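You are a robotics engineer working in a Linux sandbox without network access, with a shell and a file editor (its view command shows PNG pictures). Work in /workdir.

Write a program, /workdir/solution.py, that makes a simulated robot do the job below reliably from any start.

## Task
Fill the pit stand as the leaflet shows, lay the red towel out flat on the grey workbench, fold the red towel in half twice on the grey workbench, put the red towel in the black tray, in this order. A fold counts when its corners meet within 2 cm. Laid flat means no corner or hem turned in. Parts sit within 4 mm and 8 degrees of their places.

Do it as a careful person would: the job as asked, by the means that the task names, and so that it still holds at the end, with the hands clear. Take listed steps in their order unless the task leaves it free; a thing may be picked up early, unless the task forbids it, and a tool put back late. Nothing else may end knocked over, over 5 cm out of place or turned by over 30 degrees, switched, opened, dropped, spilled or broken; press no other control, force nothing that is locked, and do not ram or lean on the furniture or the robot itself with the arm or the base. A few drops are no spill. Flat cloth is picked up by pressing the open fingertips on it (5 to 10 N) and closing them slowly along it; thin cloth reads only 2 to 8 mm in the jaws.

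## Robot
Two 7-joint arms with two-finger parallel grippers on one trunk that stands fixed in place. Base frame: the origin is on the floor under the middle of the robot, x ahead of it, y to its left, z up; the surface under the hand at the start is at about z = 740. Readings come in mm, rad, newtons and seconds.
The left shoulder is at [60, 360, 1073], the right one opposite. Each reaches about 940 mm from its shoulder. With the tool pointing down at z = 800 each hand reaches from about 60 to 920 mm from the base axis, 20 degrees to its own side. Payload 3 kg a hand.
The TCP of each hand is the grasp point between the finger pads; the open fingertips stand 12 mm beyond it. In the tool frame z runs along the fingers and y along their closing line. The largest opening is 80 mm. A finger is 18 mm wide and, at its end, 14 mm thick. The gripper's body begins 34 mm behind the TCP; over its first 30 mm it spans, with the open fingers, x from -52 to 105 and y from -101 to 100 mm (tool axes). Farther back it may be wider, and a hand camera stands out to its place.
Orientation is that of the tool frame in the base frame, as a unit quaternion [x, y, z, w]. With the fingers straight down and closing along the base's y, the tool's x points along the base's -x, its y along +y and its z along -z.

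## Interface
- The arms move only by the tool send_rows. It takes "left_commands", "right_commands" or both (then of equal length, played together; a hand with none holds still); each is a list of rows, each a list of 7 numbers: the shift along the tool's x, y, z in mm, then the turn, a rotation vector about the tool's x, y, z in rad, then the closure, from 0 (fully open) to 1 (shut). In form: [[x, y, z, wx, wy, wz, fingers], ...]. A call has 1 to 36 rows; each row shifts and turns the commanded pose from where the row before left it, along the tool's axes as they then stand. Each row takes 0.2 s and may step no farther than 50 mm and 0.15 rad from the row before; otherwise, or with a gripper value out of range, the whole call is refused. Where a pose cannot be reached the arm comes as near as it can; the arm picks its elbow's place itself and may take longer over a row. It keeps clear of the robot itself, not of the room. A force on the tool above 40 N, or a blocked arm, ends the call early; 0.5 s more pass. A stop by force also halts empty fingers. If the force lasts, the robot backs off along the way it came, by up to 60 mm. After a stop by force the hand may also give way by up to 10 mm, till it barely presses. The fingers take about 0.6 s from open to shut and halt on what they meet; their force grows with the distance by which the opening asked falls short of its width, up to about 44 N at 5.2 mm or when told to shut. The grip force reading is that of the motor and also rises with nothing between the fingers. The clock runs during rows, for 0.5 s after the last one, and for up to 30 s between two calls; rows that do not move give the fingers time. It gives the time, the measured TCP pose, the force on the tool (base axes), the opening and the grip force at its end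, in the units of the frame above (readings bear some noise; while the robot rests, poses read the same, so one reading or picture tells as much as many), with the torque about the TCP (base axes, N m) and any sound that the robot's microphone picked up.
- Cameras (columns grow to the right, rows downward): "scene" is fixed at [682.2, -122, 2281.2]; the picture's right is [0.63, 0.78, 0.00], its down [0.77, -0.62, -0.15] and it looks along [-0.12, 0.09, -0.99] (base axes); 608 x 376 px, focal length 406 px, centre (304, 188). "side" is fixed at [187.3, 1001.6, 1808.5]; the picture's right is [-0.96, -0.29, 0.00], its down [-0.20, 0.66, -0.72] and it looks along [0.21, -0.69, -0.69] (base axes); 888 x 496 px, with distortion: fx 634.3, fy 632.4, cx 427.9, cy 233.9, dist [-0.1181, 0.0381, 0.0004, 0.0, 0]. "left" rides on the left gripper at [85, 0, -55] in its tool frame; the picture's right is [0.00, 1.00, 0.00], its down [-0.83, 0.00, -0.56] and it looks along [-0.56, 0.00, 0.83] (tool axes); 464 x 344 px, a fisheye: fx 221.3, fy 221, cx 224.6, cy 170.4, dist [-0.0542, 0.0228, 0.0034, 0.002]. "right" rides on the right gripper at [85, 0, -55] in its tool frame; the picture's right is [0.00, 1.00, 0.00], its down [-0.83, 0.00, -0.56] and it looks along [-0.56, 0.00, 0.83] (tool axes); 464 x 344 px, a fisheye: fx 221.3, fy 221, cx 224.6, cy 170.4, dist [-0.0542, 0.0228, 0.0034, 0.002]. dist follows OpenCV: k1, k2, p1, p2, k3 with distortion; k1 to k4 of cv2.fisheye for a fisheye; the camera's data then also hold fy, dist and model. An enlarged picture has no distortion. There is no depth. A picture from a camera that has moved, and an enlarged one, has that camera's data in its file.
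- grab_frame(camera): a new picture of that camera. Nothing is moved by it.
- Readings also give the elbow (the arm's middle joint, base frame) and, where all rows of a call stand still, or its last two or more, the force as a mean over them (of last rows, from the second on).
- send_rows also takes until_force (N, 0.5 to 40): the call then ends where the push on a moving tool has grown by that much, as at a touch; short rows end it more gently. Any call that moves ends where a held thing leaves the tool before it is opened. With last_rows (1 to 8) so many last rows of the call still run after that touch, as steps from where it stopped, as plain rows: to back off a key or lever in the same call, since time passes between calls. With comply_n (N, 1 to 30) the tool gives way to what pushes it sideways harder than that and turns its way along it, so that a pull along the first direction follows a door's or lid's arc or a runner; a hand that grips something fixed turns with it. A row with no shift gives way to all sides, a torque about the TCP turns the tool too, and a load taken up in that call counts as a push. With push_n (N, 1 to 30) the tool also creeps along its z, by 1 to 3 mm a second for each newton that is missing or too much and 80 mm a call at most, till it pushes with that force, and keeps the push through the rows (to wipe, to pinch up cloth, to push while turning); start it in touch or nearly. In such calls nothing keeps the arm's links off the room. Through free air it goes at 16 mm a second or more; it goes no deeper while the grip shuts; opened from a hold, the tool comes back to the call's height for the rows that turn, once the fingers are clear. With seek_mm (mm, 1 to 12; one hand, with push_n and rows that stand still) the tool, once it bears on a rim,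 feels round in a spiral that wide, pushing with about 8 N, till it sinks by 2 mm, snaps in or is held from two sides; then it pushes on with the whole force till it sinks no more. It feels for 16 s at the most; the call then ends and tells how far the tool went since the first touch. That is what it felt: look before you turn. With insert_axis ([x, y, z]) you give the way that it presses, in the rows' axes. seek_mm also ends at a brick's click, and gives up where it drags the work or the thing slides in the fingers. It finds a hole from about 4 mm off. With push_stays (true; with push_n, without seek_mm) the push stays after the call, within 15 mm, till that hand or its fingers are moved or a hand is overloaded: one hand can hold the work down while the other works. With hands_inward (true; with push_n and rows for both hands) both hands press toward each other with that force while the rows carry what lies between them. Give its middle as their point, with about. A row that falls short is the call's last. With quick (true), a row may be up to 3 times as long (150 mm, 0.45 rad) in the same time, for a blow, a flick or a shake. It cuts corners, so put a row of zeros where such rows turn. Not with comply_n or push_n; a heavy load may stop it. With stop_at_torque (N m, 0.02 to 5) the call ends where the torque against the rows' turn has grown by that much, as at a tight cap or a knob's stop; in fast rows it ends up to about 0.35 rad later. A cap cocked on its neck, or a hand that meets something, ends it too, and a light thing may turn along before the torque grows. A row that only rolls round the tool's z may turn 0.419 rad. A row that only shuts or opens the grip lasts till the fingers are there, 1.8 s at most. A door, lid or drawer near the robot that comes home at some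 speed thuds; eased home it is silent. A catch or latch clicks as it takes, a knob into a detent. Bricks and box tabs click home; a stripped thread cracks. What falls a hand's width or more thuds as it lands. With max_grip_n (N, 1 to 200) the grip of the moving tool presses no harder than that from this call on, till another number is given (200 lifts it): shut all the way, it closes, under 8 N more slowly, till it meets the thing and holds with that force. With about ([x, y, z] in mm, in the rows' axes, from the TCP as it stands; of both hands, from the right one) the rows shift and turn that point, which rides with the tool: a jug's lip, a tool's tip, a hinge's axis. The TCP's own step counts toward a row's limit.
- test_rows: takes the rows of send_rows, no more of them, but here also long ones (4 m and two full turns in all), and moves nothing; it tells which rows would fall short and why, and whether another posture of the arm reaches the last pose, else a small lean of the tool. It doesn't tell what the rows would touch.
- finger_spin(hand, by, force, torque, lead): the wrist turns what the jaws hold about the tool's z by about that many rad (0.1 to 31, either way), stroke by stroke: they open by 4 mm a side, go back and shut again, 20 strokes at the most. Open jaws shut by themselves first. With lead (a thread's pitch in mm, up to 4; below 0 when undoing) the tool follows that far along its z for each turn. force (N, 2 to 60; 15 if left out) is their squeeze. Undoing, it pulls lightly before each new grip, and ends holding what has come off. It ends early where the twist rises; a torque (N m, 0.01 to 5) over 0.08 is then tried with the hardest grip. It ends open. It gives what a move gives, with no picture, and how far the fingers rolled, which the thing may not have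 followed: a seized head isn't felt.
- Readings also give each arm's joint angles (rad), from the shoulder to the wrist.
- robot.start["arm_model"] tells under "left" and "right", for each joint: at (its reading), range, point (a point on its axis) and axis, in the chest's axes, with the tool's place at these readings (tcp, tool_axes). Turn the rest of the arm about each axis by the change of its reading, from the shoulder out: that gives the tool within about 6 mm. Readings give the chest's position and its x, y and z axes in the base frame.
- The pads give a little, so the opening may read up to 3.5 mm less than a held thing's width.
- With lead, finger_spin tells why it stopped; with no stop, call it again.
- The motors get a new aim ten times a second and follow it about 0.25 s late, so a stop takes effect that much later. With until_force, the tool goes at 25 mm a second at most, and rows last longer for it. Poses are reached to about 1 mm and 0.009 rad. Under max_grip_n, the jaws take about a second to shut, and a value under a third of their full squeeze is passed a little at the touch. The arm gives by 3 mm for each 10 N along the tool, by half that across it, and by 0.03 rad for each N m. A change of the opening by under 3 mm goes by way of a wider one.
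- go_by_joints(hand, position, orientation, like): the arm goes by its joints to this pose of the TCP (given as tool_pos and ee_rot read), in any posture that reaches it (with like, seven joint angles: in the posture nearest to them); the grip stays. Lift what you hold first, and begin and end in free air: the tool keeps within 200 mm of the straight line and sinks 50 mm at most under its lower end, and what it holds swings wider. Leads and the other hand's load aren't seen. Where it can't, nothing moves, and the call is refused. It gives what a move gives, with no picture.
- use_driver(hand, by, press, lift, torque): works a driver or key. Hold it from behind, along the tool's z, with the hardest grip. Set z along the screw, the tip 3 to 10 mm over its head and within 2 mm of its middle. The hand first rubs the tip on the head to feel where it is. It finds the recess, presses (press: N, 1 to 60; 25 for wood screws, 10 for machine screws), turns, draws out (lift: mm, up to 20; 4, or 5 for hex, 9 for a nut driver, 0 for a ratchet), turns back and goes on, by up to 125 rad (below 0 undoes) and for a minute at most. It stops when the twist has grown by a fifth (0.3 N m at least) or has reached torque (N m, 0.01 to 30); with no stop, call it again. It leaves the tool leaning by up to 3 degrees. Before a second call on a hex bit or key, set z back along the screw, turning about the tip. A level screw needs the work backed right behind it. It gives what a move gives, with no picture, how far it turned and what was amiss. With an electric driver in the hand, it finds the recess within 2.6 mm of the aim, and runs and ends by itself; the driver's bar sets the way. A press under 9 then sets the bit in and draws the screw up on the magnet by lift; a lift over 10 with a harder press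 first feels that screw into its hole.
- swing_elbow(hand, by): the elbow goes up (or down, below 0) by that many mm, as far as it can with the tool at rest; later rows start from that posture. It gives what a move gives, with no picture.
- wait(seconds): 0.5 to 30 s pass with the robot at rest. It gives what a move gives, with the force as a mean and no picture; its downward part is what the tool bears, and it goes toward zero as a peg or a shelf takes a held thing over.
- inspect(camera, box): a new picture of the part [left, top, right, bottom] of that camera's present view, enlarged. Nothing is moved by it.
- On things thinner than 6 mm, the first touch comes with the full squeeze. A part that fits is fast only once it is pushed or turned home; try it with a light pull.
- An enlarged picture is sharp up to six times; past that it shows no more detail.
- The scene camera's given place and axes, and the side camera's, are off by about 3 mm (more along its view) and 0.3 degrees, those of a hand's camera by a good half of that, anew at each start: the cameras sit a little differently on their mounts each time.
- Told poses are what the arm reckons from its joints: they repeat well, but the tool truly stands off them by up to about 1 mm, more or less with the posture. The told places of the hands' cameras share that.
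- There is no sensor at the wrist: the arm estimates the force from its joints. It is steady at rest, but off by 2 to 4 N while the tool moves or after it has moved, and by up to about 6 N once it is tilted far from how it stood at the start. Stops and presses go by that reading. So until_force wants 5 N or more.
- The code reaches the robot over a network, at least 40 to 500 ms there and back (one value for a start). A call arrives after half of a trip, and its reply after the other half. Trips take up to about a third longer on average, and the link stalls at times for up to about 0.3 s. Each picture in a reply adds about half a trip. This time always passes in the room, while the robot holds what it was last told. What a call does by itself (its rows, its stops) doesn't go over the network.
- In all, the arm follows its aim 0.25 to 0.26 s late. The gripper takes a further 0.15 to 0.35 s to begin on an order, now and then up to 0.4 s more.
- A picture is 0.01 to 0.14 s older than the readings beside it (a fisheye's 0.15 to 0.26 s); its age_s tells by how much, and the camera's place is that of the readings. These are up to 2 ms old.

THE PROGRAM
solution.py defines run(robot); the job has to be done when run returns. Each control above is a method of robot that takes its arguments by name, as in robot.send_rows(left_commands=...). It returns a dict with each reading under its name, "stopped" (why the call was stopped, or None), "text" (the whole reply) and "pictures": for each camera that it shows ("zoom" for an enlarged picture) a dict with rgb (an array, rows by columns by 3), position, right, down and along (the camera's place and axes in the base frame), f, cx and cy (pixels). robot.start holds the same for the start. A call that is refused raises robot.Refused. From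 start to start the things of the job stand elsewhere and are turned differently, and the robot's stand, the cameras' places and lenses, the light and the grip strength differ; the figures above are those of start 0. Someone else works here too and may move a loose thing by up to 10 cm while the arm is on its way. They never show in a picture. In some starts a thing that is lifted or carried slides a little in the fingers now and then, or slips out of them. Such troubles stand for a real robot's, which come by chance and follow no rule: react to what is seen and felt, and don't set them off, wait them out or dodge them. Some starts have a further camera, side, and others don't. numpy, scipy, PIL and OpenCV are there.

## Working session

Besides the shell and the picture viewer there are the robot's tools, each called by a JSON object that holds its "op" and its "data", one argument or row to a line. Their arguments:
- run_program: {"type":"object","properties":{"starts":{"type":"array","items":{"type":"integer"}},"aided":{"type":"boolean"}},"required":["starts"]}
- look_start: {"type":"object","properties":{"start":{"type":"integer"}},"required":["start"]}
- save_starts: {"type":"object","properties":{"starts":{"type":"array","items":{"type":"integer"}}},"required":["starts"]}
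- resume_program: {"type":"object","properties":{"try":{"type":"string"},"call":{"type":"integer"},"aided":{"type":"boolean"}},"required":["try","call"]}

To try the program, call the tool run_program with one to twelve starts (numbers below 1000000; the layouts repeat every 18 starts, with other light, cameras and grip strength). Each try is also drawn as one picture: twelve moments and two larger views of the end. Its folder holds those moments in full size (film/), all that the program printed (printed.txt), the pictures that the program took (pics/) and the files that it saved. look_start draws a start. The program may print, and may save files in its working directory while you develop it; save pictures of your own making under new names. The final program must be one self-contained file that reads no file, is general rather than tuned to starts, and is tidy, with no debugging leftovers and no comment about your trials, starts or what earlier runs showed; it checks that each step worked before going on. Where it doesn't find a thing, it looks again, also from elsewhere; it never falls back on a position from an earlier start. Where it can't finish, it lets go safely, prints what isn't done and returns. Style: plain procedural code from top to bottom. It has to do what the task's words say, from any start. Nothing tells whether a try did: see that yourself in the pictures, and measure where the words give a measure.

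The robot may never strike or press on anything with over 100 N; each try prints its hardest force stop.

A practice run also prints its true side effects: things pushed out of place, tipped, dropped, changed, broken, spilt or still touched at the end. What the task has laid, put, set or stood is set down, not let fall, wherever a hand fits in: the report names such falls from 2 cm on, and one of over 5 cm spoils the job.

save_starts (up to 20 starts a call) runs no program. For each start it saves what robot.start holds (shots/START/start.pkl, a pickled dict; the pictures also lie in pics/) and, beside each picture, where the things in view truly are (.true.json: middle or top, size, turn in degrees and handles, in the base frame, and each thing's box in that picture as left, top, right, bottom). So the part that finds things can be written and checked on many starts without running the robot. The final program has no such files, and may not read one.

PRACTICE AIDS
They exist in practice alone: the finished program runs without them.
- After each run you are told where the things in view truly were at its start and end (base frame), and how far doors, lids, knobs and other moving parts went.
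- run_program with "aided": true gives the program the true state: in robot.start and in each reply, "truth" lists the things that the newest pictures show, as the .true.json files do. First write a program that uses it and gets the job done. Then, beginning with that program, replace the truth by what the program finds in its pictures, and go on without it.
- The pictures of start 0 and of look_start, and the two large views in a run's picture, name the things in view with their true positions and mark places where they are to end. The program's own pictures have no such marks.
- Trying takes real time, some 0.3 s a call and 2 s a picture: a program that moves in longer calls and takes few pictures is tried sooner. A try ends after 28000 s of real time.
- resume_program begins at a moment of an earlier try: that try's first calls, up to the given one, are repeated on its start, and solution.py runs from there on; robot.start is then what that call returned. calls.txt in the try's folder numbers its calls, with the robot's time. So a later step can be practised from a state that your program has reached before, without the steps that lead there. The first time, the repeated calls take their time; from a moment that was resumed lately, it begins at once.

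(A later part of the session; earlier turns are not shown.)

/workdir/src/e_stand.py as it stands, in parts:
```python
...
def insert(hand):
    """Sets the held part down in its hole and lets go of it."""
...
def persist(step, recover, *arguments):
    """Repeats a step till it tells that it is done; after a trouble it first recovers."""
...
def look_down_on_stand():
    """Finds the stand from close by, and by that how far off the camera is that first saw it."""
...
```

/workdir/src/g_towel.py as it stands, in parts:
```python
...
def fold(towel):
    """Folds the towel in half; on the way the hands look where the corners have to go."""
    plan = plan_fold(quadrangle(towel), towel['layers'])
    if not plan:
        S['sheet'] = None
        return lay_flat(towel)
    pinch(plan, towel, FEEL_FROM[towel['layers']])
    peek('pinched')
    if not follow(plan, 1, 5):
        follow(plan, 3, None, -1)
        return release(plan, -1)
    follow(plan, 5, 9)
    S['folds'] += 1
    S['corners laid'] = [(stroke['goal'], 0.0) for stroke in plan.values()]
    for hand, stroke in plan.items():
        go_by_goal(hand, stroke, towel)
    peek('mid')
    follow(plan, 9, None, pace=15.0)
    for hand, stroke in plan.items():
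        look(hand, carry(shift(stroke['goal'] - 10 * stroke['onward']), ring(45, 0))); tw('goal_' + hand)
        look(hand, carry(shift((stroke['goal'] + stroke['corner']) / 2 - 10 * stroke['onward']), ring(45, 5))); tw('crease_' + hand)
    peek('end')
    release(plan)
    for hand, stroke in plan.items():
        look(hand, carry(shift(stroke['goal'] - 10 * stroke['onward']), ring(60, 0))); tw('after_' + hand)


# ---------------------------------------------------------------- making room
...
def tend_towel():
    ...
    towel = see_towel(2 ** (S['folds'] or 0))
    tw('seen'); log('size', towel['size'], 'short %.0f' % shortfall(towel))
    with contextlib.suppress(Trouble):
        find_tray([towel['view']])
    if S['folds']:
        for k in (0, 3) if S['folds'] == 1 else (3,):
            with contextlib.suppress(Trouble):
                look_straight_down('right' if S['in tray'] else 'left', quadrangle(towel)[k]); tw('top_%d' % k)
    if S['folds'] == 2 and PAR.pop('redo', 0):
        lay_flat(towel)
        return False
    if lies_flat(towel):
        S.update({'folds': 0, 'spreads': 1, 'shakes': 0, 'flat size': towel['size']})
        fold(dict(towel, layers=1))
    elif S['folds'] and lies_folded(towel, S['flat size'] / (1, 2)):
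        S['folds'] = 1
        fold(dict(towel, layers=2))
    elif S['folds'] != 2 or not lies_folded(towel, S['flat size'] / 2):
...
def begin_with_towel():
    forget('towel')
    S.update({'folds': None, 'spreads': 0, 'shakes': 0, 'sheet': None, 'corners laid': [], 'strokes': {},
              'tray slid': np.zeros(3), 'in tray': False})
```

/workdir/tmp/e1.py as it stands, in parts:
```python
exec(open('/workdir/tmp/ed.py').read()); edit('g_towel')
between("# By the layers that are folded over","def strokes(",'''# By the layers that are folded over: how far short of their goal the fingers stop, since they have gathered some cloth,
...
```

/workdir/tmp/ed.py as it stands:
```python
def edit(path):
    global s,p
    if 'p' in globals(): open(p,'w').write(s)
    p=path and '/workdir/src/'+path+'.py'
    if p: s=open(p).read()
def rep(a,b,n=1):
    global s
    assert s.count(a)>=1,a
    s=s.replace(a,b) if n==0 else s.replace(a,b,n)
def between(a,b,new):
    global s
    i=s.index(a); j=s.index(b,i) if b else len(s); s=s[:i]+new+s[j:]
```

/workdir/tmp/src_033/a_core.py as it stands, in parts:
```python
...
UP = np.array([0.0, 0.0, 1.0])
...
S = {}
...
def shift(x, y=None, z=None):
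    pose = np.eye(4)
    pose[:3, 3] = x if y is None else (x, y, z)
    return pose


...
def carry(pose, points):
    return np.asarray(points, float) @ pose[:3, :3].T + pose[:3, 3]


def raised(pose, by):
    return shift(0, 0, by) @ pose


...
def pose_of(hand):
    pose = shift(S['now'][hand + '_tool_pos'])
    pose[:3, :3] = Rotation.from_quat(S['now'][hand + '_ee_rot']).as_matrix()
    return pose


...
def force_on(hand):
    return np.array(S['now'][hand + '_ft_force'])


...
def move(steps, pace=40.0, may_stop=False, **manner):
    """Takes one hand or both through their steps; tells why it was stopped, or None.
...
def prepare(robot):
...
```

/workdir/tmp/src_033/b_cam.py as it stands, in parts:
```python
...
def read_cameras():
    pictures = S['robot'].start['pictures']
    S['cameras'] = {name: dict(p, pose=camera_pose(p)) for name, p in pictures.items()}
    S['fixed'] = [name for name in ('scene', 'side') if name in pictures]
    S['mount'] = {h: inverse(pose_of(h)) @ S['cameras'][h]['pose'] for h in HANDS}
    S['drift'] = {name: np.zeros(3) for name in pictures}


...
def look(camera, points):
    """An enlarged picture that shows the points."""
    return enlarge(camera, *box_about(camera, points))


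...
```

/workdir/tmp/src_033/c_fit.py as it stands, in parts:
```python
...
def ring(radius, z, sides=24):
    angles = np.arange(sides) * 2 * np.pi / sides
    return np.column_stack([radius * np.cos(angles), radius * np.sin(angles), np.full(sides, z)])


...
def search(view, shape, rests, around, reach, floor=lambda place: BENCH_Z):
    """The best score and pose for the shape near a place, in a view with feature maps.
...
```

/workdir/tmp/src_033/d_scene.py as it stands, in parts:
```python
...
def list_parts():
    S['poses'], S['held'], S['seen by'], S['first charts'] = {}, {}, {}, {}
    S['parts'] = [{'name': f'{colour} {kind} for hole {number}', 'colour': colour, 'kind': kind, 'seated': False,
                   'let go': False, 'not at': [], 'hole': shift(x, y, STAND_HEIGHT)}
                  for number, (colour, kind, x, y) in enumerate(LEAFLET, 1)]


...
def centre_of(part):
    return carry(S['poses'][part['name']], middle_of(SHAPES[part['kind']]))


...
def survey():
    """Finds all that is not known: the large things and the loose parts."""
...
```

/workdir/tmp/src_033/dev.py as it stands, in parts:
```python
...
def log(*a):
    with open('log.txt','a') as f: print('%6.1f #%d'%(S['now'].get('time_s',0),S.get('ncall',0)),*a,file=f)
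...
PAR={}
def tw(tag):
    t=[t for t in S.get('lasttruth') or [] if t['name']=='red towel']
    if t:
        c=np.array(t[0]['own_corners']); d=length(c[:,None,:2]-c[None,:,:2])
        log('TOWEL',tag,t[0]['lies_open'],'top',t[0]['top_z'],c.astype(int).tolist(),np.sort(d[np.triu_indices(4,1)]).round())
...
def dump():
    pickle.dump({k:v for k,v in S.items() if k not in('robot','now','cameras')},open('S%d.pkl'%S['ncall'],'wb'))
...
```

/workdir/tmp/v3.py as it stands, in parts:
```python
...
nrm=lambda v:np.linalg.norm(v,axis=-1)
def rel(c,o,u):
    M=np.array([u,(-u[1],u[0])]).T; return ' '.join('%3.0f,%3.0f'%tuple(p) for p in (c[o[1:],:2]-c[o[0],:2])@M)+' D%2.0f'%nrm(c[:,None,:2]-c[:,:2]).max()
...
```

View /workdir/tmp/a.png

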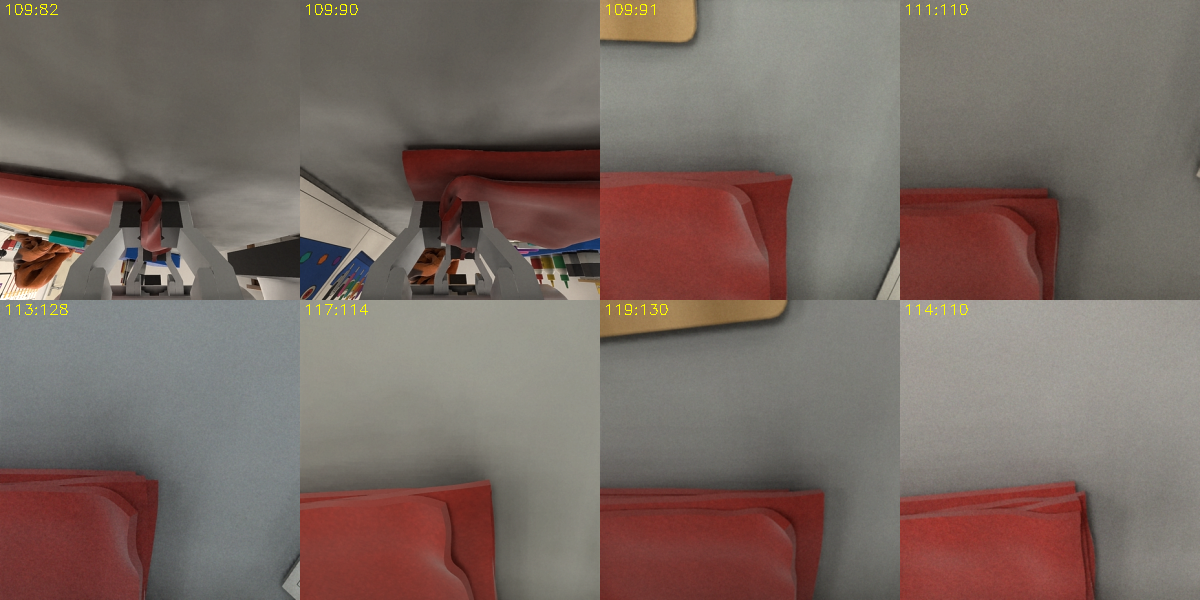

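```bash
cd /workdir && cat > tmp/e.py <<'E'
exec(open('/workdir/tmp/ed.py').read())
edit('g_towel')
rep("""ring(60, 0))); tw('after_' + hand)
""","""ring(60, 0))); tw('after_' + hand)
    if towel['layers'] == 2: experiment(plan)
""")
rep("""        look(hand, carry(shift((stroke['goal'] + stroke['corner']) / 2 - 10 * stroke['onward']), ring(45, 5))); tw('crease_' + hand)
""","")
rep("""    if S['folds'] == 2 and PAR.pop('redo', 0):
""","""    if S['folds'] == 2 and PAR.get('redo', 0):
        PAR['redo'] -= 1
""")
edit(None)
E
python3 tmp/e.py; cat > src/x2.py <<'E'
def experiment(plan):
    st=plan['left']; on=st['onward']; side=np.cross(UP,on)
    def snap(tag): look('left', carry(shift(st['goal'] - 10 * on), ring(60, 0))); tw(tag)
    for tag,back,w in [('pat',2,0*on)]+PAR['redo']*[('wipex',14,12*on),('wipey',8,-10*side),('wipez',8,10*side)]:
        tool=shift(-back*on-(tag=='wipez')*12*side)@st['course'][-1]
        move({'left':[0.0,raised(tool,45),raised(tool,6)]},pace=15.0)
        p=pose_of('left')
        move({'left':6*[0.0]+([shift(w)@p] if w.any() else [])},pace=4.0,push_n=PAR['push'])
        log('pressed',tag,carry(pose_of('left'),(0,0,12))[2],force_on('left'))
        move({'left':[raised(pose_of('left'),60),40.0]},pace=15.0); snap(tag)
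def run(robot):
    prepare(robot); read_cameras(); list_parts()
    pickle.dump(robot.start,open('start.pkl','wb'))
    h=int(robot.start['pictures']['scene']['rgb'].sum())
    PAR.update(cap=1000,redo=1,push=[4.0,7.0][h//2%2],path=[((-175,55),(-110,62),(0,50),(56,38),(68,24)),((-175,100),(-110,110),(0,80),(56,42),(68,24))][1])
    log('PAR',PAR)
    try:
        survey(); look_down_on_stand()
        for p in S['parts'][:5]:
            if centre_of(p)[1]<S['poses']['bench'][1,3]+215: persist(seat_part,free_hands,p)
        begin_with_towel(); persist(tend_towel,set_towel_down); log('DONE')
    except Exception as e: log(traceback.format_exc()); print(repr(e))
E
./mk a_core b_cam c_fit d_scene e_stand f_cloth g_towel dev x2
```

```text
(no output)
```

{"op": "run_program", "data": {
  "starts": [108,109,120,121,122,123,124,125,117,119],
  "aided": true
}}

```text
start 108: the program ran to its end; ended at 1005 s after 568 calls; force stops 0; side effects: none; picture: runs/034_start108/film.png
truly, at the start (base frame, mm): pit stand middle [379.0, 261.0, 751.0], turned -93.0 degrees; red oil tube middle [669.0, 347.0, 785.0], turned -147.0 degrees; yellow oil tube middle [491.0, 424.0, 779.0], turned -97.0 degrees; green oil tube middle [648.0, 21.0, 779.0], turned -144.0 degrees; hard case battery middle [595.0, -4.0, 769.0], turned 101.0 degrees; hard case battery middle [709.0, 110.0, 769.0], turned 22.0 degrees; purple nut driver middle [546.0, 240.0, 754.0], turned -90.0 degrees; orange nut driver middle [546.0, 336.0, 754.0], turned -90.0 degrees; teal nut driver middle [546.0, 144.0, 754.0], turned -90.0 degrees; pink nut driver middle [546.0, 288.0, 754.0], turned -90.0 degrees; silver nut driver middle [546.0, 192.0, 754.0], turned -90.0 degrees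; red towel middle [719.0, -340.0, 758.0], its own corners [[694.0, -332.0, 743.0], [641.0, -429.0, 743.0], [859.0, -381.0, 744.0], [698.0, -188.0, 744.0]], 38% lying open; grey workbench top [720.0, -10.0, 740.0], turned 90.0 degrees; towel tray top [439.0, -352.0, 744.0], turned -89.0 degrees; pit kit board middle [580.0, 240.0, 743.0], turned -90.0 degrees; orange t-shirt middle [720.0, 484.0, 775.0], its own corners (two of the hem, then the upper outer ends) [[724.0, 565.0, 742.0], [743.0, 489.0, 741.0], [621.0, 468.0, 741.0], [793.0, 545.0, 743.0]], the middle of its top edge [667.0, 392.0, 742.0], 17% lying open
truly, at the end (base frame, mm): pit stand middle [372.0, 262.0, 751.0], turned -94.0 degrees; red oil tube middle [669.0, 347.0, 785.0], turned -147.0 degrees; yellow oil tube middle [491.0, 424.0, 779.0], turned -97.0 degrees; green oil tube middle [398.0, 253.0, 784.0], turned -98.0 degrees; hard case battery middle [392.0, 176.0, 774.0], turned -94.0 degrees; hard case battery middle [394.0, 214.0, 774.0], turned 86.0 degrees; purple nut driver middle [546.0, 240.0, 754.0], turned -90.0 degrees; orange nut driver middle [546.0, 336.0, 754.0], turned -90.0 degrees; teal nut driver middle [546.0, 144.0, 754.0], turned -90.0 degrees; pink nut driver middle [546.0, 288.0, 754.0], turned -90.0 degrees; silver nut driver middle [546.0, 192.0, 754.0], turned -90.0 degrees; red towel middle [597.0, -61.0, 752.0], its own corners [[655.0, 22.0, 763.0], [668.0, 18.0, 754.0], [664.0, 15.0, 748.0], [666.0, 9.0, 743.0]], 27% lying open; grey workbench top [720.0, -10.0, 740.0], turned 90.0 degrees; towel tray top [470.0, -363.0, 744.0], turned -60.0 degrees; pit stand leaflet middle [844.0, 145.0, 873.0], turned -90.0 degrees; pit kit board middle [580.0, 240.0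, 743.0], turned -90.0 degrees
TimeoutError()

start 109: the program ran to its end; ended at 954 s after 579 calls; force stops 0; side effects: none; picture: runs/034_start109/film.png
truly, at the start (base frame, mm): pit stand middle [455.0, 257.0, 751.0], turned -100.0 degrees; red oil tube middle [576.0, -15.0, 779.0], turned -141.0 degrees; yellow oil tube middle [736.0, 9.0, 779.0], turned 77.0 degrees; green oil tube middle [426.0, 83.0, 779.0], turned 127.0 degrees; hard case battery middle [610.0, -66.0, 769.0], turned 3.0 degrees; hard case battery middle [776.0, 153.0, 769.0], turned -141.0 degrees; purple nut driver middle [596.0, 190.0, 754.0], turned -90.0 degrees; orange nut driver middle [596.0, 286.0, 754.0], turned -90.0 degrees; teal nut driver middle [596.0, 94.0, 754.0], turned -90.0 degrees; pink nut driver middle [596.0, 238.0, 754.0], turned -90.0 degrees; silver nut driver middle [596.0, 142.0, 754.0], turned -90.0 degrees; red towel middle [773.0, -359.0, 759.0], its own corners [[750.0, -349.0, 743.0], [692.0, -448.0, 743.0], [911.0, -406.0, 744.0], [758.0, -210.0, 744.0]], 39% lying open; grey workbench top [770.0, -60.0, 740.0], turned 90.0 degrees; towel tray top [493.0, -435.0, 744.0], turned -85.0 degrees; pit kit board middle [630.0, 190.0, 743.0], turned -90.0 degrees; pit stand leaflet middle [916.0, 110.0, 873.0], turned -88.0 degrees
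truly, at the end (base frame, mm): pit stand middle [454.0, 258.0, 751.0], turned -101.0 degrees; red oil tube middle [493.0, 329.0, 784.0], turned -76.0 degrees; yellow oil tube middle [486.0, 288.0, 784.0], turned 80.0 degrees; green oil tube middle [478.0, 247.0, 784.0], turned 166.0 degrees; hard case battery middle [471.0, 207.0, 774.0], turned 79.0 degrees; hard case battery middle [464.0, 171.0, 774.0], turned -100.0 degrees; purple nut driver middle [596.0, 190.0, 754.0], turned -90.0 degrees; orange nut driver middle [596.0, 286.0, 754.0], turned -90.0 degrees; teal nut driver middle [596.0, 94.0, 754.0], turned -90.0 degrees; pink nut driver middle [596.0, 238.0, 754.0], turned -90.0 degrees; silver nut driver middle [596.0, 142.0, 754.0], turned -90.0 degrees; red towel middle [482.0, -451.0, 756.0], its own corners [[555.0, -379.0, 763.0], [556.0, -381.0, 757.0], [555.0, -377.0, 749.0], [549.0, -380.0, 777.0]], 26% lying open; grey workbench top [770.0, -60.0, 740.0], turned 90.0 degrees; towel tray top [491.0, -434.0, 744.0], turned -85.0 degrees; black tray middle [491.0, -434.0, 755.0], turned -85.0 degrees

start 120: the program ran to its end; ended at 1001 s after 646 calls; force stops 0; side effects: none; picture: runs/034_start120/film.png
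truly, at the start (base frame, mm): pit stand middle [458.0, 304.0, 751.0], turned 82.0 degrees; red oil tube middle [488.0, 3.0, 779.0], turned 92.0 degrees; yellow oil tube middle [756.0, 224.0, 779.0], turned 127.0 degrees; green oil tube middle [678.0, 88.0, 779.0], turned -8.0 degrees; hard case battery middle [777.0, 343.0, 769.0], turned 23.0 degrees; hard case battery middle [702.0, 137.0, 756.0], turned 154.0 degrees; purple nut driver middle [596.0, 290.0, 754.0], turned -90.0 degrees; orange nut driver middle [596.0, 386.0, 754.0], turned -90.0 degrees; teal nut driver middle [596.0, 194.0, 754.0], turned -90.0 degrees; pink nut driver middle [596.0, 338.0, 754.0], turned -90.0 degrees; silver nut driver middle [596.0, 242.0, 754.0], turned -90.0 degrees; red towel middle [786.0, -249.0, 758.0], its own corners [[753.0, -239.0, 743.0], [704.0, -335.0, 743.0], [933.0, -281.0, 744.0], [779.0, -100.0, 744.0]], 37% lying open; grey workbench top [770.0, 40.0, 740.0], turned 90.0 degrees; towel tray top [500.0, -246.0, 744.0], turned -84.0 degrees; black tray middle [500.0, -246.0, 755.0], turned -84.0 degrees; pit kit board middle [630.0, 290.0, 743.0], turned -90.0 degrees
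truly, at the end (base frame, mm): pit stand middle [458.0, 304.0, 751.0], turned 82.0 degrees; red oil tube middle [421.0, 230.0, 784.0], turned 143.0 degrees; yellow oil tube middle [428.0, 272.0, 784.0], turned 41.0 degrees; green oil tube middle [433.0, 314.0, 784.0], turned 47.0 degrees; hard case battery middle [777.0, 343.0, 769.0], turned 23.0 degrees; hard case battery middle [444.0, 391.0, 774.0], turned 83.0 degrees; purple nut driver middle [596.0, 290.0, 754.0], turned -90.0 degrees; orange nut driver middle [596.0, 386.0, 754.0], turned -90.0 degrees; teal nut driver middle [596.0, 194.0, 754.0], turned -90.0 degrees; pink nut driver middle [596.0, 338.0, 754.0], turned -90.0 degrees; silver nut driver middle [596.0, 242.0, 754.0], turned -90.0 degrees; red towel middle [653.0, 7.0, 753.0], its own corners [[723.0, 85.0, 758.0], [726.0, 78.0, 752.0], [725.0, 79.0, 743.0], [723.0, 79.0, 765.0]], 26% lying open; grey workbench top [770.0, 40.0, 740.0], turned 90.0 degrees; towel tray top [529.0, -281.0, 744.0], turned -60.0 degrees; black tray middle [529.0, -281.0, 755.0], turned -60.0 degrees; pit kit board middle [630.0, 290.0, 743.0], turned -90.0 degrees
TimeoutError()

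start 121: the program ran to its end; ended at 952 s after 540 calls; force stops 0; side effects: none; picture: runs/034_start121/film.png
truly, at the start (base frame, mm): pit stand middle [368.0, 272.0, 751.0], turned -88.0 degrees; red oil tube middle [518.0, 3.0, 779.0], turned -6.0 degrees; yellow oil tube middle [515.0, 455.0, 779.0], turned -14.0 degrees; green oil tube middle [648.0, 81.0, 779.0], turned 54.0 degrees; hard case battery middle [409.0, 6.0, 769.0], turned -154.0 degrees; hard case battery middle [575.0, 189.0, 775.0], turned 45.0 degrees; purple nut driver middle [496.0, 240.0, 754.0], turned -90.0 degrees; orange nut driver middle [496.0, 336.0, 754.0], turned -90.0 degrees; teal nut driver middle [496.0, 144.0, 754.0], turned -90.0 degrees; pink nut driver middle [496.0, 288.0, 754.0], turned -90.0 degrees; silver nut driver middle [496.0, 192.0, 754.0], turned -90.0 degrees; red towel middle [695.0, -327.0, 760.0], its own corners [[680.0, -295.0, 743.0], [589.0, -366.0, 743.0], [797.0, -429.0, 743.0], [760.0, -203.0, 744.0]], 33% lying open; grey workbench top [670.0, -10.0, 740.0], turned 90.0 degrees; towel tray top [389.0, -389.0, 744.0], turned -90.0 degrees; pit kit board middle [530.0, 240.0, 743.0], turned -90.0 degrees; pit stand leaflet middle [815.0, 144.0, 873.0], turned -87.0 degrees
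truly, at the end (base frame, mm): pit stand middle [368.0, 272.0, 751.0], turned -88.0 degrees; red oil tube middle [391.0, 350.0, 784.0], turned 111.0 degrees; yellow oil tube middle [515.0, 455.0, 779.0], turned -14.0 degrees; green oil tube middle [393.0, 267.0, 784.0], turned 20.0 degrees; hard case battery middle [396.0, 188.0, 774.0], turned -89.0 degrees; hard case battery middle [395.0, 226.0, 774.0], turned -89.0 degrees; purple nut driver middle [496.0, 240.0, 754.0], turned -90.0 degrees; orange nut driver middle [496.0, 336.0, 754.0], turned -90.0 degrees; teal nut driver middle [496.0, 144.0, 754.0], turned -90.0 degrees; pink nut driver middle [496.0, 288.0, 754.0], turned -90.0 degrees; silver nut driver middle [496.0, 192.0, 754.0], turned -90.0 degrees; red towel middle [393.0, -396.0, 756.0], its own corners [[474.0, -331.0, 760.0], [472.0, -327.0, 755.0], [471.0, -326.0, 747.0], [462.0, -328.0, 772.0]], 26% lying open; grey workbench top [670.0, -10.0, 740.0], turned 90.0 degrees; towel tray top [394.0, -387.0, 744.0], turned -91.0 degrees; black tray middle [394.0, -387.0, 755.0], turned -91.0 degrees

start 122: the program ran to its end; ended at 879 s after 534 calls; force stops 0; side effects: none; picture: runs/034_start122/film.png
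truly, at the start (base frame, mm): pit stand middle [364.0, 344.0, 751.0], turned -94.0 degrees; red oil tube middle [275.0, 341.0, 779.0], turned 6.0 degrees; yellow oil tube middle [518.0, 110.0, 779.0], turned -44.0 degrees; green oil tube middle [676.0, 372.0, 779.0], turned -170.0 degrees; hard case battery middle [615.0, 252.0, 775.0], turned -147.0 degrees; hard case battery middle [646.0, 452.0, 769.0], turned 162.0 degrees; purple nut driver middle [496.0, 340.0, 754.0], turned -90.0 degrees; orange nut driver middle [496.0, 436.0, 754.0], turned -90.0 degrees; teal nut driver middle [496.0, 244.0, 754.0], turned -90.0 degrees; pink nut driver middle [496.0, 388.0, 754.0], turned -90.0 degrees; silver nut driver middle [496.0, 292.0, 754.0], turned -90.0 degrees; red towel middle [682.0, -316.0, 759.0], its own corners [[670.0, -287.0, 743.0], [573.0, -338.0, 743.0], [789.0, -419.0, 743.0], [758.0, -196.0, 745.0]], 34% lying open; grey workbench top [670.0, 90.0, 740.0], turned 90.0 degrees; towel tray top [397.0, -284.0, 744.0], turned -87.0 degrees; pit kit board middle [530.0, 340.0, 743.0], turned -90.0 degrees; pit stand leaflet middle [822.0, 242.0, 873.0], turned -95.0 degrees
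truly, at the end (base frame, mm): pit stand middle [364.0, 344.0, 751.0], turned -94.0 degrees; red oil tube middle [275.0, 341.0, 779.0], turned 6.0 degrees; yellow oil tube middle [392.0, 379.0, 784.0], turned -62.0 degrees; green oil tube middle [676.0, 372.0, 779.0], turned -170.0 degrees; hard case battery middle [387.0, 296.0, 774.0], turned 86.0 degrees; hard case battery middle [646.0, 452.0, 769.0], turned 162.0 degrees; purple nut driver middle [496.0, 340.0, 754.0], turned -90.0 degrees; orange nut driver middle [496.0, 436.0, 754.0], turned -90.0 degrees; teal nut driver middle [496.0, 244.0, 754.0], turned -90.0 degrees; pink nut driver middle [496.0, 388.0, 754.0], turned -90.0 degrees; silver nut driver middle [496.0, 292.0, 754.0], turned -90.0 degrees; red towel middle [397.0, -287.0, 756.0], its own corners [[477.0, -222.0, 760.0], [471.0, -215.0, 757.0], [469.0, -211.0, 748.0], [461.0, -216.0, 776.0]], 26% lying open; grey workbench top [670.0, 90.0, 740.0], turned 90.0 degrees; towel tray top [395.0, -285.0, 744.0], turned -88.0 degrees; black tray middle [395.0, -285.0, 755.0], turned -88.0 degrees

start 123: the program ran to its end; ended at 1002 s after 559 calls; force stops 0; side effects: towel tray was pushed out of place; pit towel is still touched; picture: runs/034_start123/film.png
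truly, at the start (base frame, mm): pit stand middle [351.0, 114.0, 751.0], turned -102.0 degrees; red oil tube middle [364.0, 268.0, 779.0], turned 78.0 degrees; yellow oil tube middle [423.0, 361.0, 779.0], turned -43.0 degrees; green oil tube middle [670.0, 334.0, 753.0], turned -80.0 degrees; hard case battery middle [648.0, 236.0, 769.0], turned -18.0 degrees; hard case battery middle [614.0, 44.0, 769.0], turned 69.0 degrees; purple nut driver middle [496.0, 190.0, 754.0], turned -90.0 degrees; orange nut driver middle [496.0, 286.0, 754.0], turned -90.0 degrees; teal nut driver middle [496.0, 94.0, 754.0], turned -90.0 degrees; pink nut driver middle [496.0, 238.0, 754.0], turned -90.0 degrees; silver nut driver middle [496.0, 142.0, 754.0], turned -90.0 degrees; red towel middle [692.0, -433.0, 758.0], its own corners [[673.0, -415.0, 743.0], [582.0, -474.0, 743.0], [805.0, -529.0, 744.0], [739.0, -288.0, 744.0]], 37% lying open; grey workbench top [670.0, -60.0, 740.0], turned 90.0 degrees; towel tray top [413.0, -332.0, 744.0], turned -93.0 degrees; pit kit board middle [530.0, 190.0, 743.0], turned -90.0 degrees; orange t-shirt middle [670.0, 434.0, 775.0], its own corners (two of the hem, then the upper outer ends) [[674.0, 515.0, 742.0], [693.0, 439.0, 741.0], [571.0, 418.0, 741.0], [743.0, 495.0, 743.0]], the middle of its top edge [617.0, 342.0, 742.0], 17% lying open
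truly, at the end (base frame, mm): pit stand middle [350.0, 115.0, 751.0], turned -102.0 degrees; red oil tube middle [364.0, 268.0, 779.0], turned 78.0 degrees; yellow oil tube middle [423.0, 361.0, 779.0], turned -43.0 degrees; green oil tube middle [670.0, 334.0, 753.0], turned -80.0 degrees; hard case battery middle [648.0, 236.0, 769.0], turned -18.0 degrees; hard case battery middle [359.0, 28.0, 774.0], turned 78.0 degrees; purple nut driver middle [496.0, 191.0, 754.0], turned -90.0 degrees; orange nut driver middle [496.0, 287.0, 754.0], turned -90.0 degrees; teal nut driver middle [496.0, 95.0, 754.0], turned -90.0 degrees; pink nut driver middle [496.0, 239.0, 754.0], turned -90.0 degrees; silver nut driver middle [496.0, 143.0, 754.0], turned -90.0 degrees; red towel middle [438.0, -69.0, 753.0], its own corners [[332.0, -42.0, 749.0], [424.0, -120.0, 757.0], [429.0, 35.0, 751.0], [297.0, -38.0, 745.0]], 37% lying open; grey workbench top [670.0, -60.0, 740.0], turned 90.0 degrees; towel tray top [413.0, -487.0, 744.0], turned -94.0 degrees; pit kit board middle [530.0, 191.0, 743.0], turned -90.0 degrees; pit stand leaflet middle [822.0, 93.0, 873.0], turned -95.0 degrees
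TimeoutError()

start 124: the program ran to its end; ended at 762 s after 512 calls; force stops 0; side effects: none; picture: runs/034_start124/film.png
truly, at the start (base frame, mm): pit stand middle [383.0, 282.0, 751.0], turned -92.0 degrees; red oil tube middle [545.0, 433.0, 779.0], turned 161.0 degrees; yellow oil tube middle [561.0, 5.0, 779.0], turned 46.0 degrees; green oil tube middle [719.0, 119.0, 779.0], turned 142.0 degrees; hard case battery middle [703.0, 366.0, 749.0], turned 130.0 degrees; hard case battery middle [724.0, 290.0, 769.0], turned 86.0 degrees; purple nut driver middle [546.0, 240.0, 754.0], turned -90.0 degrees; orange nut driver middle [546.0, 336.0, 754.0], turned -90.0 degrees; teal nut driver middle [546.0, 144.0, 754.0], turned -90.0 degrees; pink nut driver middle [546.0, 288.0, 754.0], turned -90.0 degrees; silver nut driver middle [546.0, 192.0, 754.0], turned -90.0 degrees; red towel middle [731.0, -392.0, 758.0], its own corners [[708.0, -377.0, 743.0], [632.0, -460.0, 743.0], [840.0, -467.0, 743.0], [747.0, -238.0, 744.0]], 38% lying open; grey workbench top [720.0, -10.0, 740.0], turned 90.0 degrees; towel tray top [436.0, -356.0, 744.0], turned -90.0 degrees; black tray middle [436.0, -356.0, 755.0], turned -90.0 degrees; pit kit board middle [580.0, 240.0, 743.0], turned -90.0 degrees
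truly, at the end (base frame, mm): pit stand middle [383.0, 282.0, 751.0], turned -92.0 degrees; red oil tube middle [545.0, 433.0, 779.0], turned 161.0 degrees; yellow oil tube middle [409.0, 318.0, 784.0], turned 122.0 degrees; green oil tube middle [408.0, 275.0, 784.0], turned -130.0 degrees; hard case battery middle [703.0, 366.0, 749.0], turned 130.0 degrees; hard case battery middle [724.0, 290.0, 769.0], turned 86.0 degrees; purple nut driver middle [546.0, 240.0, 754.0], turned -90.0 degrees; orange nut driver middle [546.0, 336.0, 754.0], turned -90.0 degrees; teal nut driver middle [546.0, 144.0, 754.0], turned -90.0 degrees; pink nut driver middle [546.0, 288.0, 754.0], turned -90.0 degrees; silver nut driver middle [546.0, 192.0, 754.0], turned -90.0 degrees; red towel middle [438.0, -365.0, 756.0], its own corners [[514.0, -308.0, 747.0], [516.0, -301.0, 752.0], [522.0, -291.0, 757.0], [506.0, -290.0, 770.0]], 28% lying open; grey workbench top [720.0, -10.0, 740.0], turned 90.0 degrees; towel tray top [431.0, -357.0, 744.0], turned -91.0 degrees; black tray middle [431.0, -357.0, 755.0], turned -91.0 degrees

start 125: the program ran to its end; ended at 766 s after 477 calls; force stops 0; side effects: none; picture: runs/034_start125/film.png
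truly, at the start (base frame, mm): pit stand middle [342.0, 185.0, 751.0], turned 82.0 degrees; red oil tube middle [655.0, 54.0, 779.0], turned -23.0 degrees; yellow oil tube middle [660.0, 168.0, 779.0], turned 30.0 degrees; green oil tube middle [602.0, 191.0, 785.0], turned -96.0 degrees; hard case battery middle [383.0, 349.0, 769.0], turned 97.0 degrees; hard case battery middle [556.0, -6.0, 769.0], turned 130.0 degrees; purple nut driver middle [496.0, 190.0, 754.0], turned -90.0 degrees; orange nut driver middle [496.0, 286.0, 754.0], turned -90.0 degrees; teal nut driver middle [496.0, 94.0, 754.0], turned -90.0 degrees; pink nut driver middle [496.0, 238.0, 754.0], turned -90.0 degrees; silver nut driver middle [496.0, 142.0, 754.0], turned -90.0 degrees; red towel middle [671.0, -391.0, 759.0], its own corners [[648.0, -380.0, 743.0], [589.0, -477.0, 743.0], [809.0, -439.0, 744.0], [651.0, -240.0, 744.0]], 38% lying open; grey workbench top [670.0, -60.0, 740.0], turned 90.0 degrees; towel tray top [386.0, -367.0, 744.0], turned -92.0 degrees; pit kit board middle [530.0, 190.0, 743.0], turned -90.0 degrees; black tray middle [386.0, -367.0, 755.0], turned -92.0 degrees
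truly, at the end (base frame, mm): pit stand middle [342.0, 185.0, 751.0], turned 82.0 degrees; red oil tube middle [306.0, 112.0, 784.0], turned -92.0 degrees; yellow oil tube middle [660.0, 168.0, 779.0], turned 30.0 degrees; green oil tube middle [602.0, 191.0, 785.0], turned -96.0 degrees; hard case battery middle [383.0, 349.0, 769.0], turned 97.0 degrees; hard case battery middle [323.0, 235.0, 774.0], turned 82.0 degrees; purple nut driver middle [496.0, 190.0, 754.0], turned -90.0 degrees; orange nut driver middle [496.0, 286.0, 754.0], turned -90.0 degrees; teal nut driver middle [496.0, 94.0, 754.0], turned -90.0 degrees; pink nut driver middle [496.0, 238.0, 754.0], turned -90.0 degrees; silver nut driver middle [496.0, 142.0, 754.0], turned -90.0 degrees; red towel middle [383.0, -372.0, 756.0], its own corners [[460.0, -304.0, 747.0], [467.0, -312.0, 753.0], [465.0, -310.0, 758.0], [464.0, -309.0, 767.0]], 26% lying open; grey workbench top [670.0, -60.0, 740.0], turned 90.0 degrees; towel tray top [386.0, -364.0, 744.0], turned -92.0 degrees; black tray middle [386.0, -364.0, 755.0], turned -92.0 degrees

start 117: the program ran to its end; ended at 1002 s after 488 calls; force stops 0; side effects: towel tray was pushed out of place; picture: runs/034_start117/film.png
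truly, at the start (base frame, mm): pit stand middle [355.0, 290.0, 751.0], turned -90.0 degrees; red oil tube middle [630.0, 122.0, 779.0], turned 15.0 degrees; yellow oil tube middle [665.0, 214.0, 779.0], turned 144.0 degrees; green oil tube middle [678.0, 304.0, 779.0], turned 95.0 degrees; hard case battery middle [275.0, 328.0, 769.0], turned 21.0 degrees; hard case battery middle [681.0, 389.0, 769.0], turned 72.0 degrees; purple nut driver middle [496.0, 290.0, 754.0], turned -90.0 degrees; orange nut driver middle [496.0, 386.0, 754.0], turned -90.0 degrees; teal nut driver middle [496.0, 194.0, 754.0], turned -90.0 degrees; pink nut driver middle [496.0, 338.0, 754.0], turned -90.0 degrees; silver nut driver middle [496.0, 242.0, 754.0], turned -90.0 degrees; red towel middle [686.0, -309.0, 758.0], its own corners [[666.0, -287.0, 743.0], [573.0, -346.0, 743.0], [814.0, -394.0, 744.0], [749.0, -175.0, 744.0]], 37% lying open; grey workbench top [670.0, 40.0, 740.0], turned 90.0 degrees; towel tray top [395.0, -267.0, 744.0], turned -87.0 degrees; pit kit board middle [530.0, 290.0, 743.0], turned -90.0 degrees; orange t-shirt middle [670.0, 534.0, 775.0], its own corners (two of the hem, then the upper outer ends) [[674.0, 615.0, 742.0], [693.0, 539.0, 741.0], [571.0, 518.0, 741.0], [743.0, 595.0, 743.0]], the middle of its top edge [617.0, 442.0, 742.0], 17% lying open
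truly, at the end (base frame, mm): pit stand middle [355.0, 290.0, 751.0], turned -90.0 degrees; red oil tube middle [381.0, 368.0, 784.0], turned 60.0 degrees; yellow oil tube middle [380.0, 326.0, 784.0], turned 172.0 degrees; green oil tube middle [678.0, 304.0, 779.0], turned 95.0 degrees; hard case battery middle [275.0, 328.0, 769.0], turned 21.0 degrees; hard case battery middle [681.0, 389.0, 769.0], turned 72.0 degrees; purple nut driver middle [496.0, 290.0, 754.0], turned -90.0 degrees; orange nut driver middle [496.0, 386.0, 754.0], turned -90.0 degrees; teal nut driver middle [496.0, 194.0, 754.0], turned -90.0 degrees; pink nut driver middle [496.0, 338.0, 754.0], turned -90.0 degrees; silver nut driver middle [496.0, 242.0, 754.0], turned -90.0 degrees; red towel middle [609.0, -11.0, 753.0], its own corners [[683.0, 50.0, 748.0], [687.0, 62.0, 760.0], [674.0, 66.0, 762.0], [683.0, 55.0, 743.0]], 27% lying open; grey workbench top [670.0, 40.0, 740.0], turned 90.0 degrees; towel tray top [395.0, -396.0, 744.0], turned -87.0 degrees; orange t-shirt middle [670.0, 534.0, 775.0], its own corners (two of the hem, then the upper outer ends) [[674.0, 615.0, 742.0], [693.0, 539.0, 741.0], [571.0, 518.0, 741.0], [743.0, 595.0, 743.0]], the middle of its top edge [617.0, 442.0, 742.0], 17% lying open; pit stand leaflet middle [838.0, 211.0, 873.0], turned -84.0 degrees
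TimeoutError()

start 119: the program ran to its end; ended at 901 s after 528 calls; force stops 0; side effects: none; picture: runs/034_start119/film.png
truly, at the start (base frame, mm): pit stand middle [407.0, 298.0, 751.0], turned -95.0 degrees; red oil tube middle [706.0, 58.0, 779.0], turned -171.0 degrees; yellow oil tube middle [693.0, 219.0, 779.0], turned -133.0 degrees; green oil tube middle [598.0, 27.0, 779.0], turned 68.0 degrees; hard case battery middle [521.0, 443.0, 769.0], turned 21.0 degrees; hard case battery middle [711.0, 327.0, 769.0], turned -136.0 degrees; purple nut driver middle [546.0, 240.0, 754.0], turned -90.0 degrees; orange nut driver middle [546.0, 336.0, 754.0], turned -90.0 degrees; teal nut driver middle [546.0, 144.0, 754.0], turned -90.0 degrees; pink nut driver middle [546.0, 288.0, 754.0], turned -90.0 degrees; silver nut driver middle [546.0, 192.0, 754.0], turned -90.0 degrees; red towel middle [717.0, -341.0, 759.0], its own corners [[699.0, -321.0, 743.0], [611.0, -387.0, 743.0], [825.0, -440.0, 744.0], [767.0, -205.0, 743.0]], 37% lying open; grey workbench top [720.0, -10.0, 740.0], turned 90.0 degrees; towel tray top [446.0, -360.0, 744.0], turned -95.0 degrees; pit kit board middle [580.0, 240.0, 743.0], turned -90.0 degrees; pit stand leaflet middle [855.0, 156.0, 873.0], turned -91.0 degrees
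truly, at the end (base frame, mm): pit stand middle [407.0, 298.0, 751.0], turned -95.0 degrees; red oil tube middle [441.0, 373.0, 784.0], turned -77.0 degrees; yellow oil tube middle [693.0, 219.0, 779.0], turned -133.0 degrees; green oil tube middle [432.0, 290.0, 784.0], turned 102.0 degrees; hard case battery middle [521.0, 443.0, 769.0], turned 21.0 degrees; hard case battery middle [711.0, 327.0, 769.0], turned -136.0 degrees; purple nut driver middle [546.0, 240.0, 754.0], turned -90.0 degrees; orange nut driver middle [546.0, 336.0, 754.0], turned -90.0 degrees; teal nut driver middle [546.0, 144.0, 754.0], turned -90.0 degrees; pink nut driver middle [546.0, 288.0, 754.0], turned -90.0 degrees; silver nut driver middle [546.0, 192.0, 754.0], turned -90.0 degrees; red towel middle [446.0, -360.0, 755.0], its own corners [[535.0, -301.0, 759.0], [519.0, -294.0, 769.0], [526.0, -297.0, 747.0], [532.0, -298.0, 755.0]], 27% lying open; grey workbench top [720.0, -10.0, 740.0], turned 90.0 degrees; towel tray top [440.0, -363.0, 744.0], turned -95.0 degrees; black tray middle [440.0, -363.0, 755.0], turned -95.0 degrees
```

```bash
cd /workdir; cat > tmp/w4.py <<'E'
import sys; sys.path.insert(0,'/workdir/tmp')
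from v3 import *
def EV(r): return [(m[2],np.array(eval(m[3])),float(m[1])) for l in open(r+'/log.txt') for m in [re.search(r'^ *([\d.]+) .*TOWEL (\w+).*?(\[\[.*\]\])',l)] if m]
for r in sorted(glob.glob('/workdir/runs/%s*'%sys.argv[1])):
    L=EV(r); o=None; txt=open(r+'/log.txt').read(); push=re.search(r"push': (\d)",txt)[1]
    for i,(t,c,tm) in enumerate(L):
        if t=='seen' and nrm(c[:,None]-c).sum()>3700: o=np.array([np.argmax(c[:,:2]@w) for w in ((1,1),(1,-1),(-1,-1),(-1,1))]); u=(c[o[0]]-c[o[3]])[:2]; Lx=nrm(u); u=u/Lx
        if t=='after_left' and L[i+2][0]=='pat': print('\n',r[-3:],push,'%.0f'%Lx,end=' ')
        elif t not in('pat','wipex','wipey','wipez'): continue
        print(t[-1],rel(c,o,u)[(0 if t=='after_left' else 8):],'z%2d'%(c[o[3],2]-743),end='|')
E
python3 tmp/w4.py 034; python3 tmp/v3.py 034; grep -h pressed runs/034_start12[01]/log.txt | head -8; grep TROUBLE runs/034*/log.txt | cut -c1-150
```

```text
 108 4 292 t   2, -9  -0,  2 -16, -0 D20 z23|t  -0,  2 -16,  1 D21 z23|x  -0,  1 -16,  1 D20 z23|y  -0,  2 -16, -0 D19 z23|z  -0,  2 -17,  1 D21 z23|
 108 4 292 t  -2,  6   2,  9 -12, 13 D17 z20|t   2,  9 -12, 13 D17 z20|
 109 4 309 t   2,  4   0,  3 -13,  6 D15 z23|t   0,  3 -13,  6 D15 z23|x   0,  3 -13,  6 D15 z23|y   0,  3 -13,  6 D15 z23|z   0,  3 -13,  6 D15 z23|
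 109 4 317 t   1,  1  -2,  8  -7,  0 D 9 z31|t  -2,  8  -7,  0 D 9 z31|
 117 7 289 t  -1,  4  11, 15   1, 16 D19 z18|t  11, 15   1, 15 D19 z18|x  11, 15   2, 16 D19 z18|y  11, 15   2, 16 D19 z18|z  12, 15   2, 16 D19 z18|
 117 7 309 t  -0, -4   4,  7  -9, 11 D17 z20|t   4,  7  -9, 11 D18 z19|
 119 4 291 t  -0, -1   2,  5 -11,  7 D14 z19|t   2,  5 -11,  7 D14 z19|x   2,  5 -11,  7 D14 z19|y   2,  5 -12,  6 D14 z20|z   2,  5 -12,  6 D14 z20|
 119 4 292 t   4,  4  11,  9  -4,  7 D15 z23|t  11,  9  -4,  7 D15 z23|
 120 4 290 t  -1,  5   4, 11  -6,  5 D12 z21|t   4, 11  -6,  5 D12 z21|x   5, 10  -5,  5 D11 z21|y   5, 10  -5,  5 D11 z21|z   5, 10  -5,  5 D11 z21|
 120 4 312 t   1, -1  -2,  6  -2,  0 D 8 z22|t  -2,  6  -2,  0 D 8 z22|
 121 4 290 t   1,  9  20, 18   7, 10 D27 z21|t  20, 18   7, 11 D27 z21|x  20, 18   7, 11 D27 z20|y  21, 17   8, 10 D27 z20|z  21, 17   8, 10 D27 z20|
 121 4 315 t   0,  4  -3,  8  -8,  5 D 9 z26|t  -3, 10  -8,  7 D11 z24|
 122 7 294 t   2,  9   6,  7 -17, -3 D25 z21|t   6,  8 -17, -2 D25 z21|x   6,  8 -17, -0 D25 z21|y   6,  7 -17, -0 D24 z21|z   6,  7 -17,  1 D24 z21|
 122 7 313 t   3,  3   5,  6  -5,  4 D10 z31|t   5,  6  -5,  4 D10 z29|
 124 4 293 t   0, -7   2,  6   4,  8 D16 z18|t   2,  6   4,  8 D16 z18|x   3,  6   5,  8 D16 z18|y   2,  6   4,  8 D16 z17|z   3,  6   4, 10 D17 z17|
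 124 4 299 t  -0,  9   5, 20  -4, 10 D21 z26|t   5, 20  -4, 10 D21 z26|
 125 7 288 t   8,-11   2,  4   3, -6 D16 z20|t   2,  4   3, -6 D17 z19|x   2,  5   4, -6 D17 z20|y   2,  5   4, -5 D17 z19|z   1,  4   3, -4 D16 z19|
 125 7 288 t   6,  1  -1,  2   2, -1 D 7 z20|t  -1,  3   2, -0 D 7 z20|
 108  374 Lx292,289 Ly317,313 F1 far   2, -8 near  14, -2 F2   1, -9  -0,  2 -17,  1 D21
 108  790 Lx292,286 Ly317,308 F1 far  -2,  7 near   9, -7 F2  -2,  6   2,  9 -12, 13 D17
 109  430 Lx309,314 Ly296,293 F1 far   2,  2 near   6,  1 F2   2,  4   0,  3 -13,  6 D15
 109  730 Lx317,311 Ly300,287 F1 far  -2, -2 near  16,  5 F2   1,  1  -2,  8  -7,  0 D 9 T   3, -3   1, -3  -4, -6 D 8
 117  335 Lx289,287 Ly318,310 F1 far  -1,  4 near   7, -5 F2   0,  4  12, 15   2, 16 D19
 117  877 Lx309,308 Ly297,295 F1 far  -0, -3 near  13, -3
 119  248 Lx291,290 Ly318,312 F1 far  -0, -1 near   7, -1 F2  -1, -1   2,  5 -12,  6 D14
 119  669 Lx292,292 Ly314,313 F1 far   4,  2 near   8,  3 F2   4,  4  11,  9  -4,  7 D15 T   5,  3  10,  3  -7, -4 D18
 120  469 Lx290,290 Ly317,309 F1 far  -1,  6 near  13,  7 F2  -1,  5   5, 10  -5,  5 D11
 120  824 Lx312,316 Ly294,294 F1 far  -1, -3 near  15,  2 F2   1, -1  -2,  6  -2,  0 D 8
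 121  344 Lx290,291 Ly318,313 F1 far   1,  8 near   9,  5 F2   2,  9  21, 17   8, 10 D27
 121  682 Lx315,311 Ly298,281 F1 far   0,  2 near  10, -1 F2   0,  5  -3, 10  -8,  7 D11 T   2, -1   6, -2  -5, -7 D12
 122  252 Lx294,288 Ly319,313 F1 far   3,  9 near  10,  2 F2   2,  9   6,  7 -17,  1 D24
 122  647 Lx313,310 Ly298,292 F1 far   3, -0 near  12,  4 F2   3,  3   5,  6  -5,  4 D10 T   3, -1  12, -3  -3, -8 D16
 123  380 Lx314,302 Ly296,291 F1 far   0,  0 near  11, -4
 124  252 Lx293,286 Ly317,311 F1 far  -3, -4 near  15, -2 F2   0, -7   3,  6   4, 10 D17
 124  512 Lx299,295 Ly315,314 F1 far  -2, 11 near  17, 12 F2  -0,  9   5, 20  -4, 10 D21 T  -3,  7  -6, 18 -18,  9 D20
 125  238 Lx288,286 Ly317,311 F1 far   8,-10 near  16,  7 F2   7,-11   1,  4   3, -4 D16
 125  504 Lx288,293 Ly318,309 F1 far   6, -0 near  12,  3 F2   6,  2  -1,  3   2, -0 D 7 T   9,  0   7, -1   6,  0 D 9
 552.4 #361 pressed pat 765.6152654546545 [ 1.3 -0.7  0.9]
 561.3 #365 pressed wipex 760.7177475171455 [ 0.2 -0.5  1.1]
 570.1 #369 pressed wipey 765.2152176977455 [ 0.4 -1.4 -0.5]
 578.6 #373 pressed wipez 764.7106317026223 [ 0.4 -1.6  1. ]
 907.9 #588 pressed pat 768.080754964063 [ 1.2 -0.1  0.7]
 441.9 #253 pressed pat 763.1224125218058 [-0.4 -0.8  0.7]
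 450.6 #257 pressed wipex 761.1226033734112 [ 0.3 -0.4 -0.4]
 459.3 #261 pressed wipey 760.4128809431936 [-0.4  0.  -0.1]
runs/034_start108/log.txt: 610.0 #342 TROUBLE the towel is no longer where it was
runs/034_start109/log.txt: 587.5 #357 TROUBLE stopped in row 4 (right hand): the held thing left the tool; the commanded pose is now the measured one
runs/034_start123/log.txt: 750.0 #422 TROUBLE the fingers do not catch the towel
runs/034_start123/log.txt: 775.1 #439 TROUBLE stopped in row 3 (right hand): the held thing left the tool; the commanded pose is now the measured one
runs/034_start123/log.txt: 846.0 #478 TROUBLE the fingers do not catch the towel
runs/034_start123/log.txt: 969.2 #539 TROUBLE the fingers do not catch the towel
```

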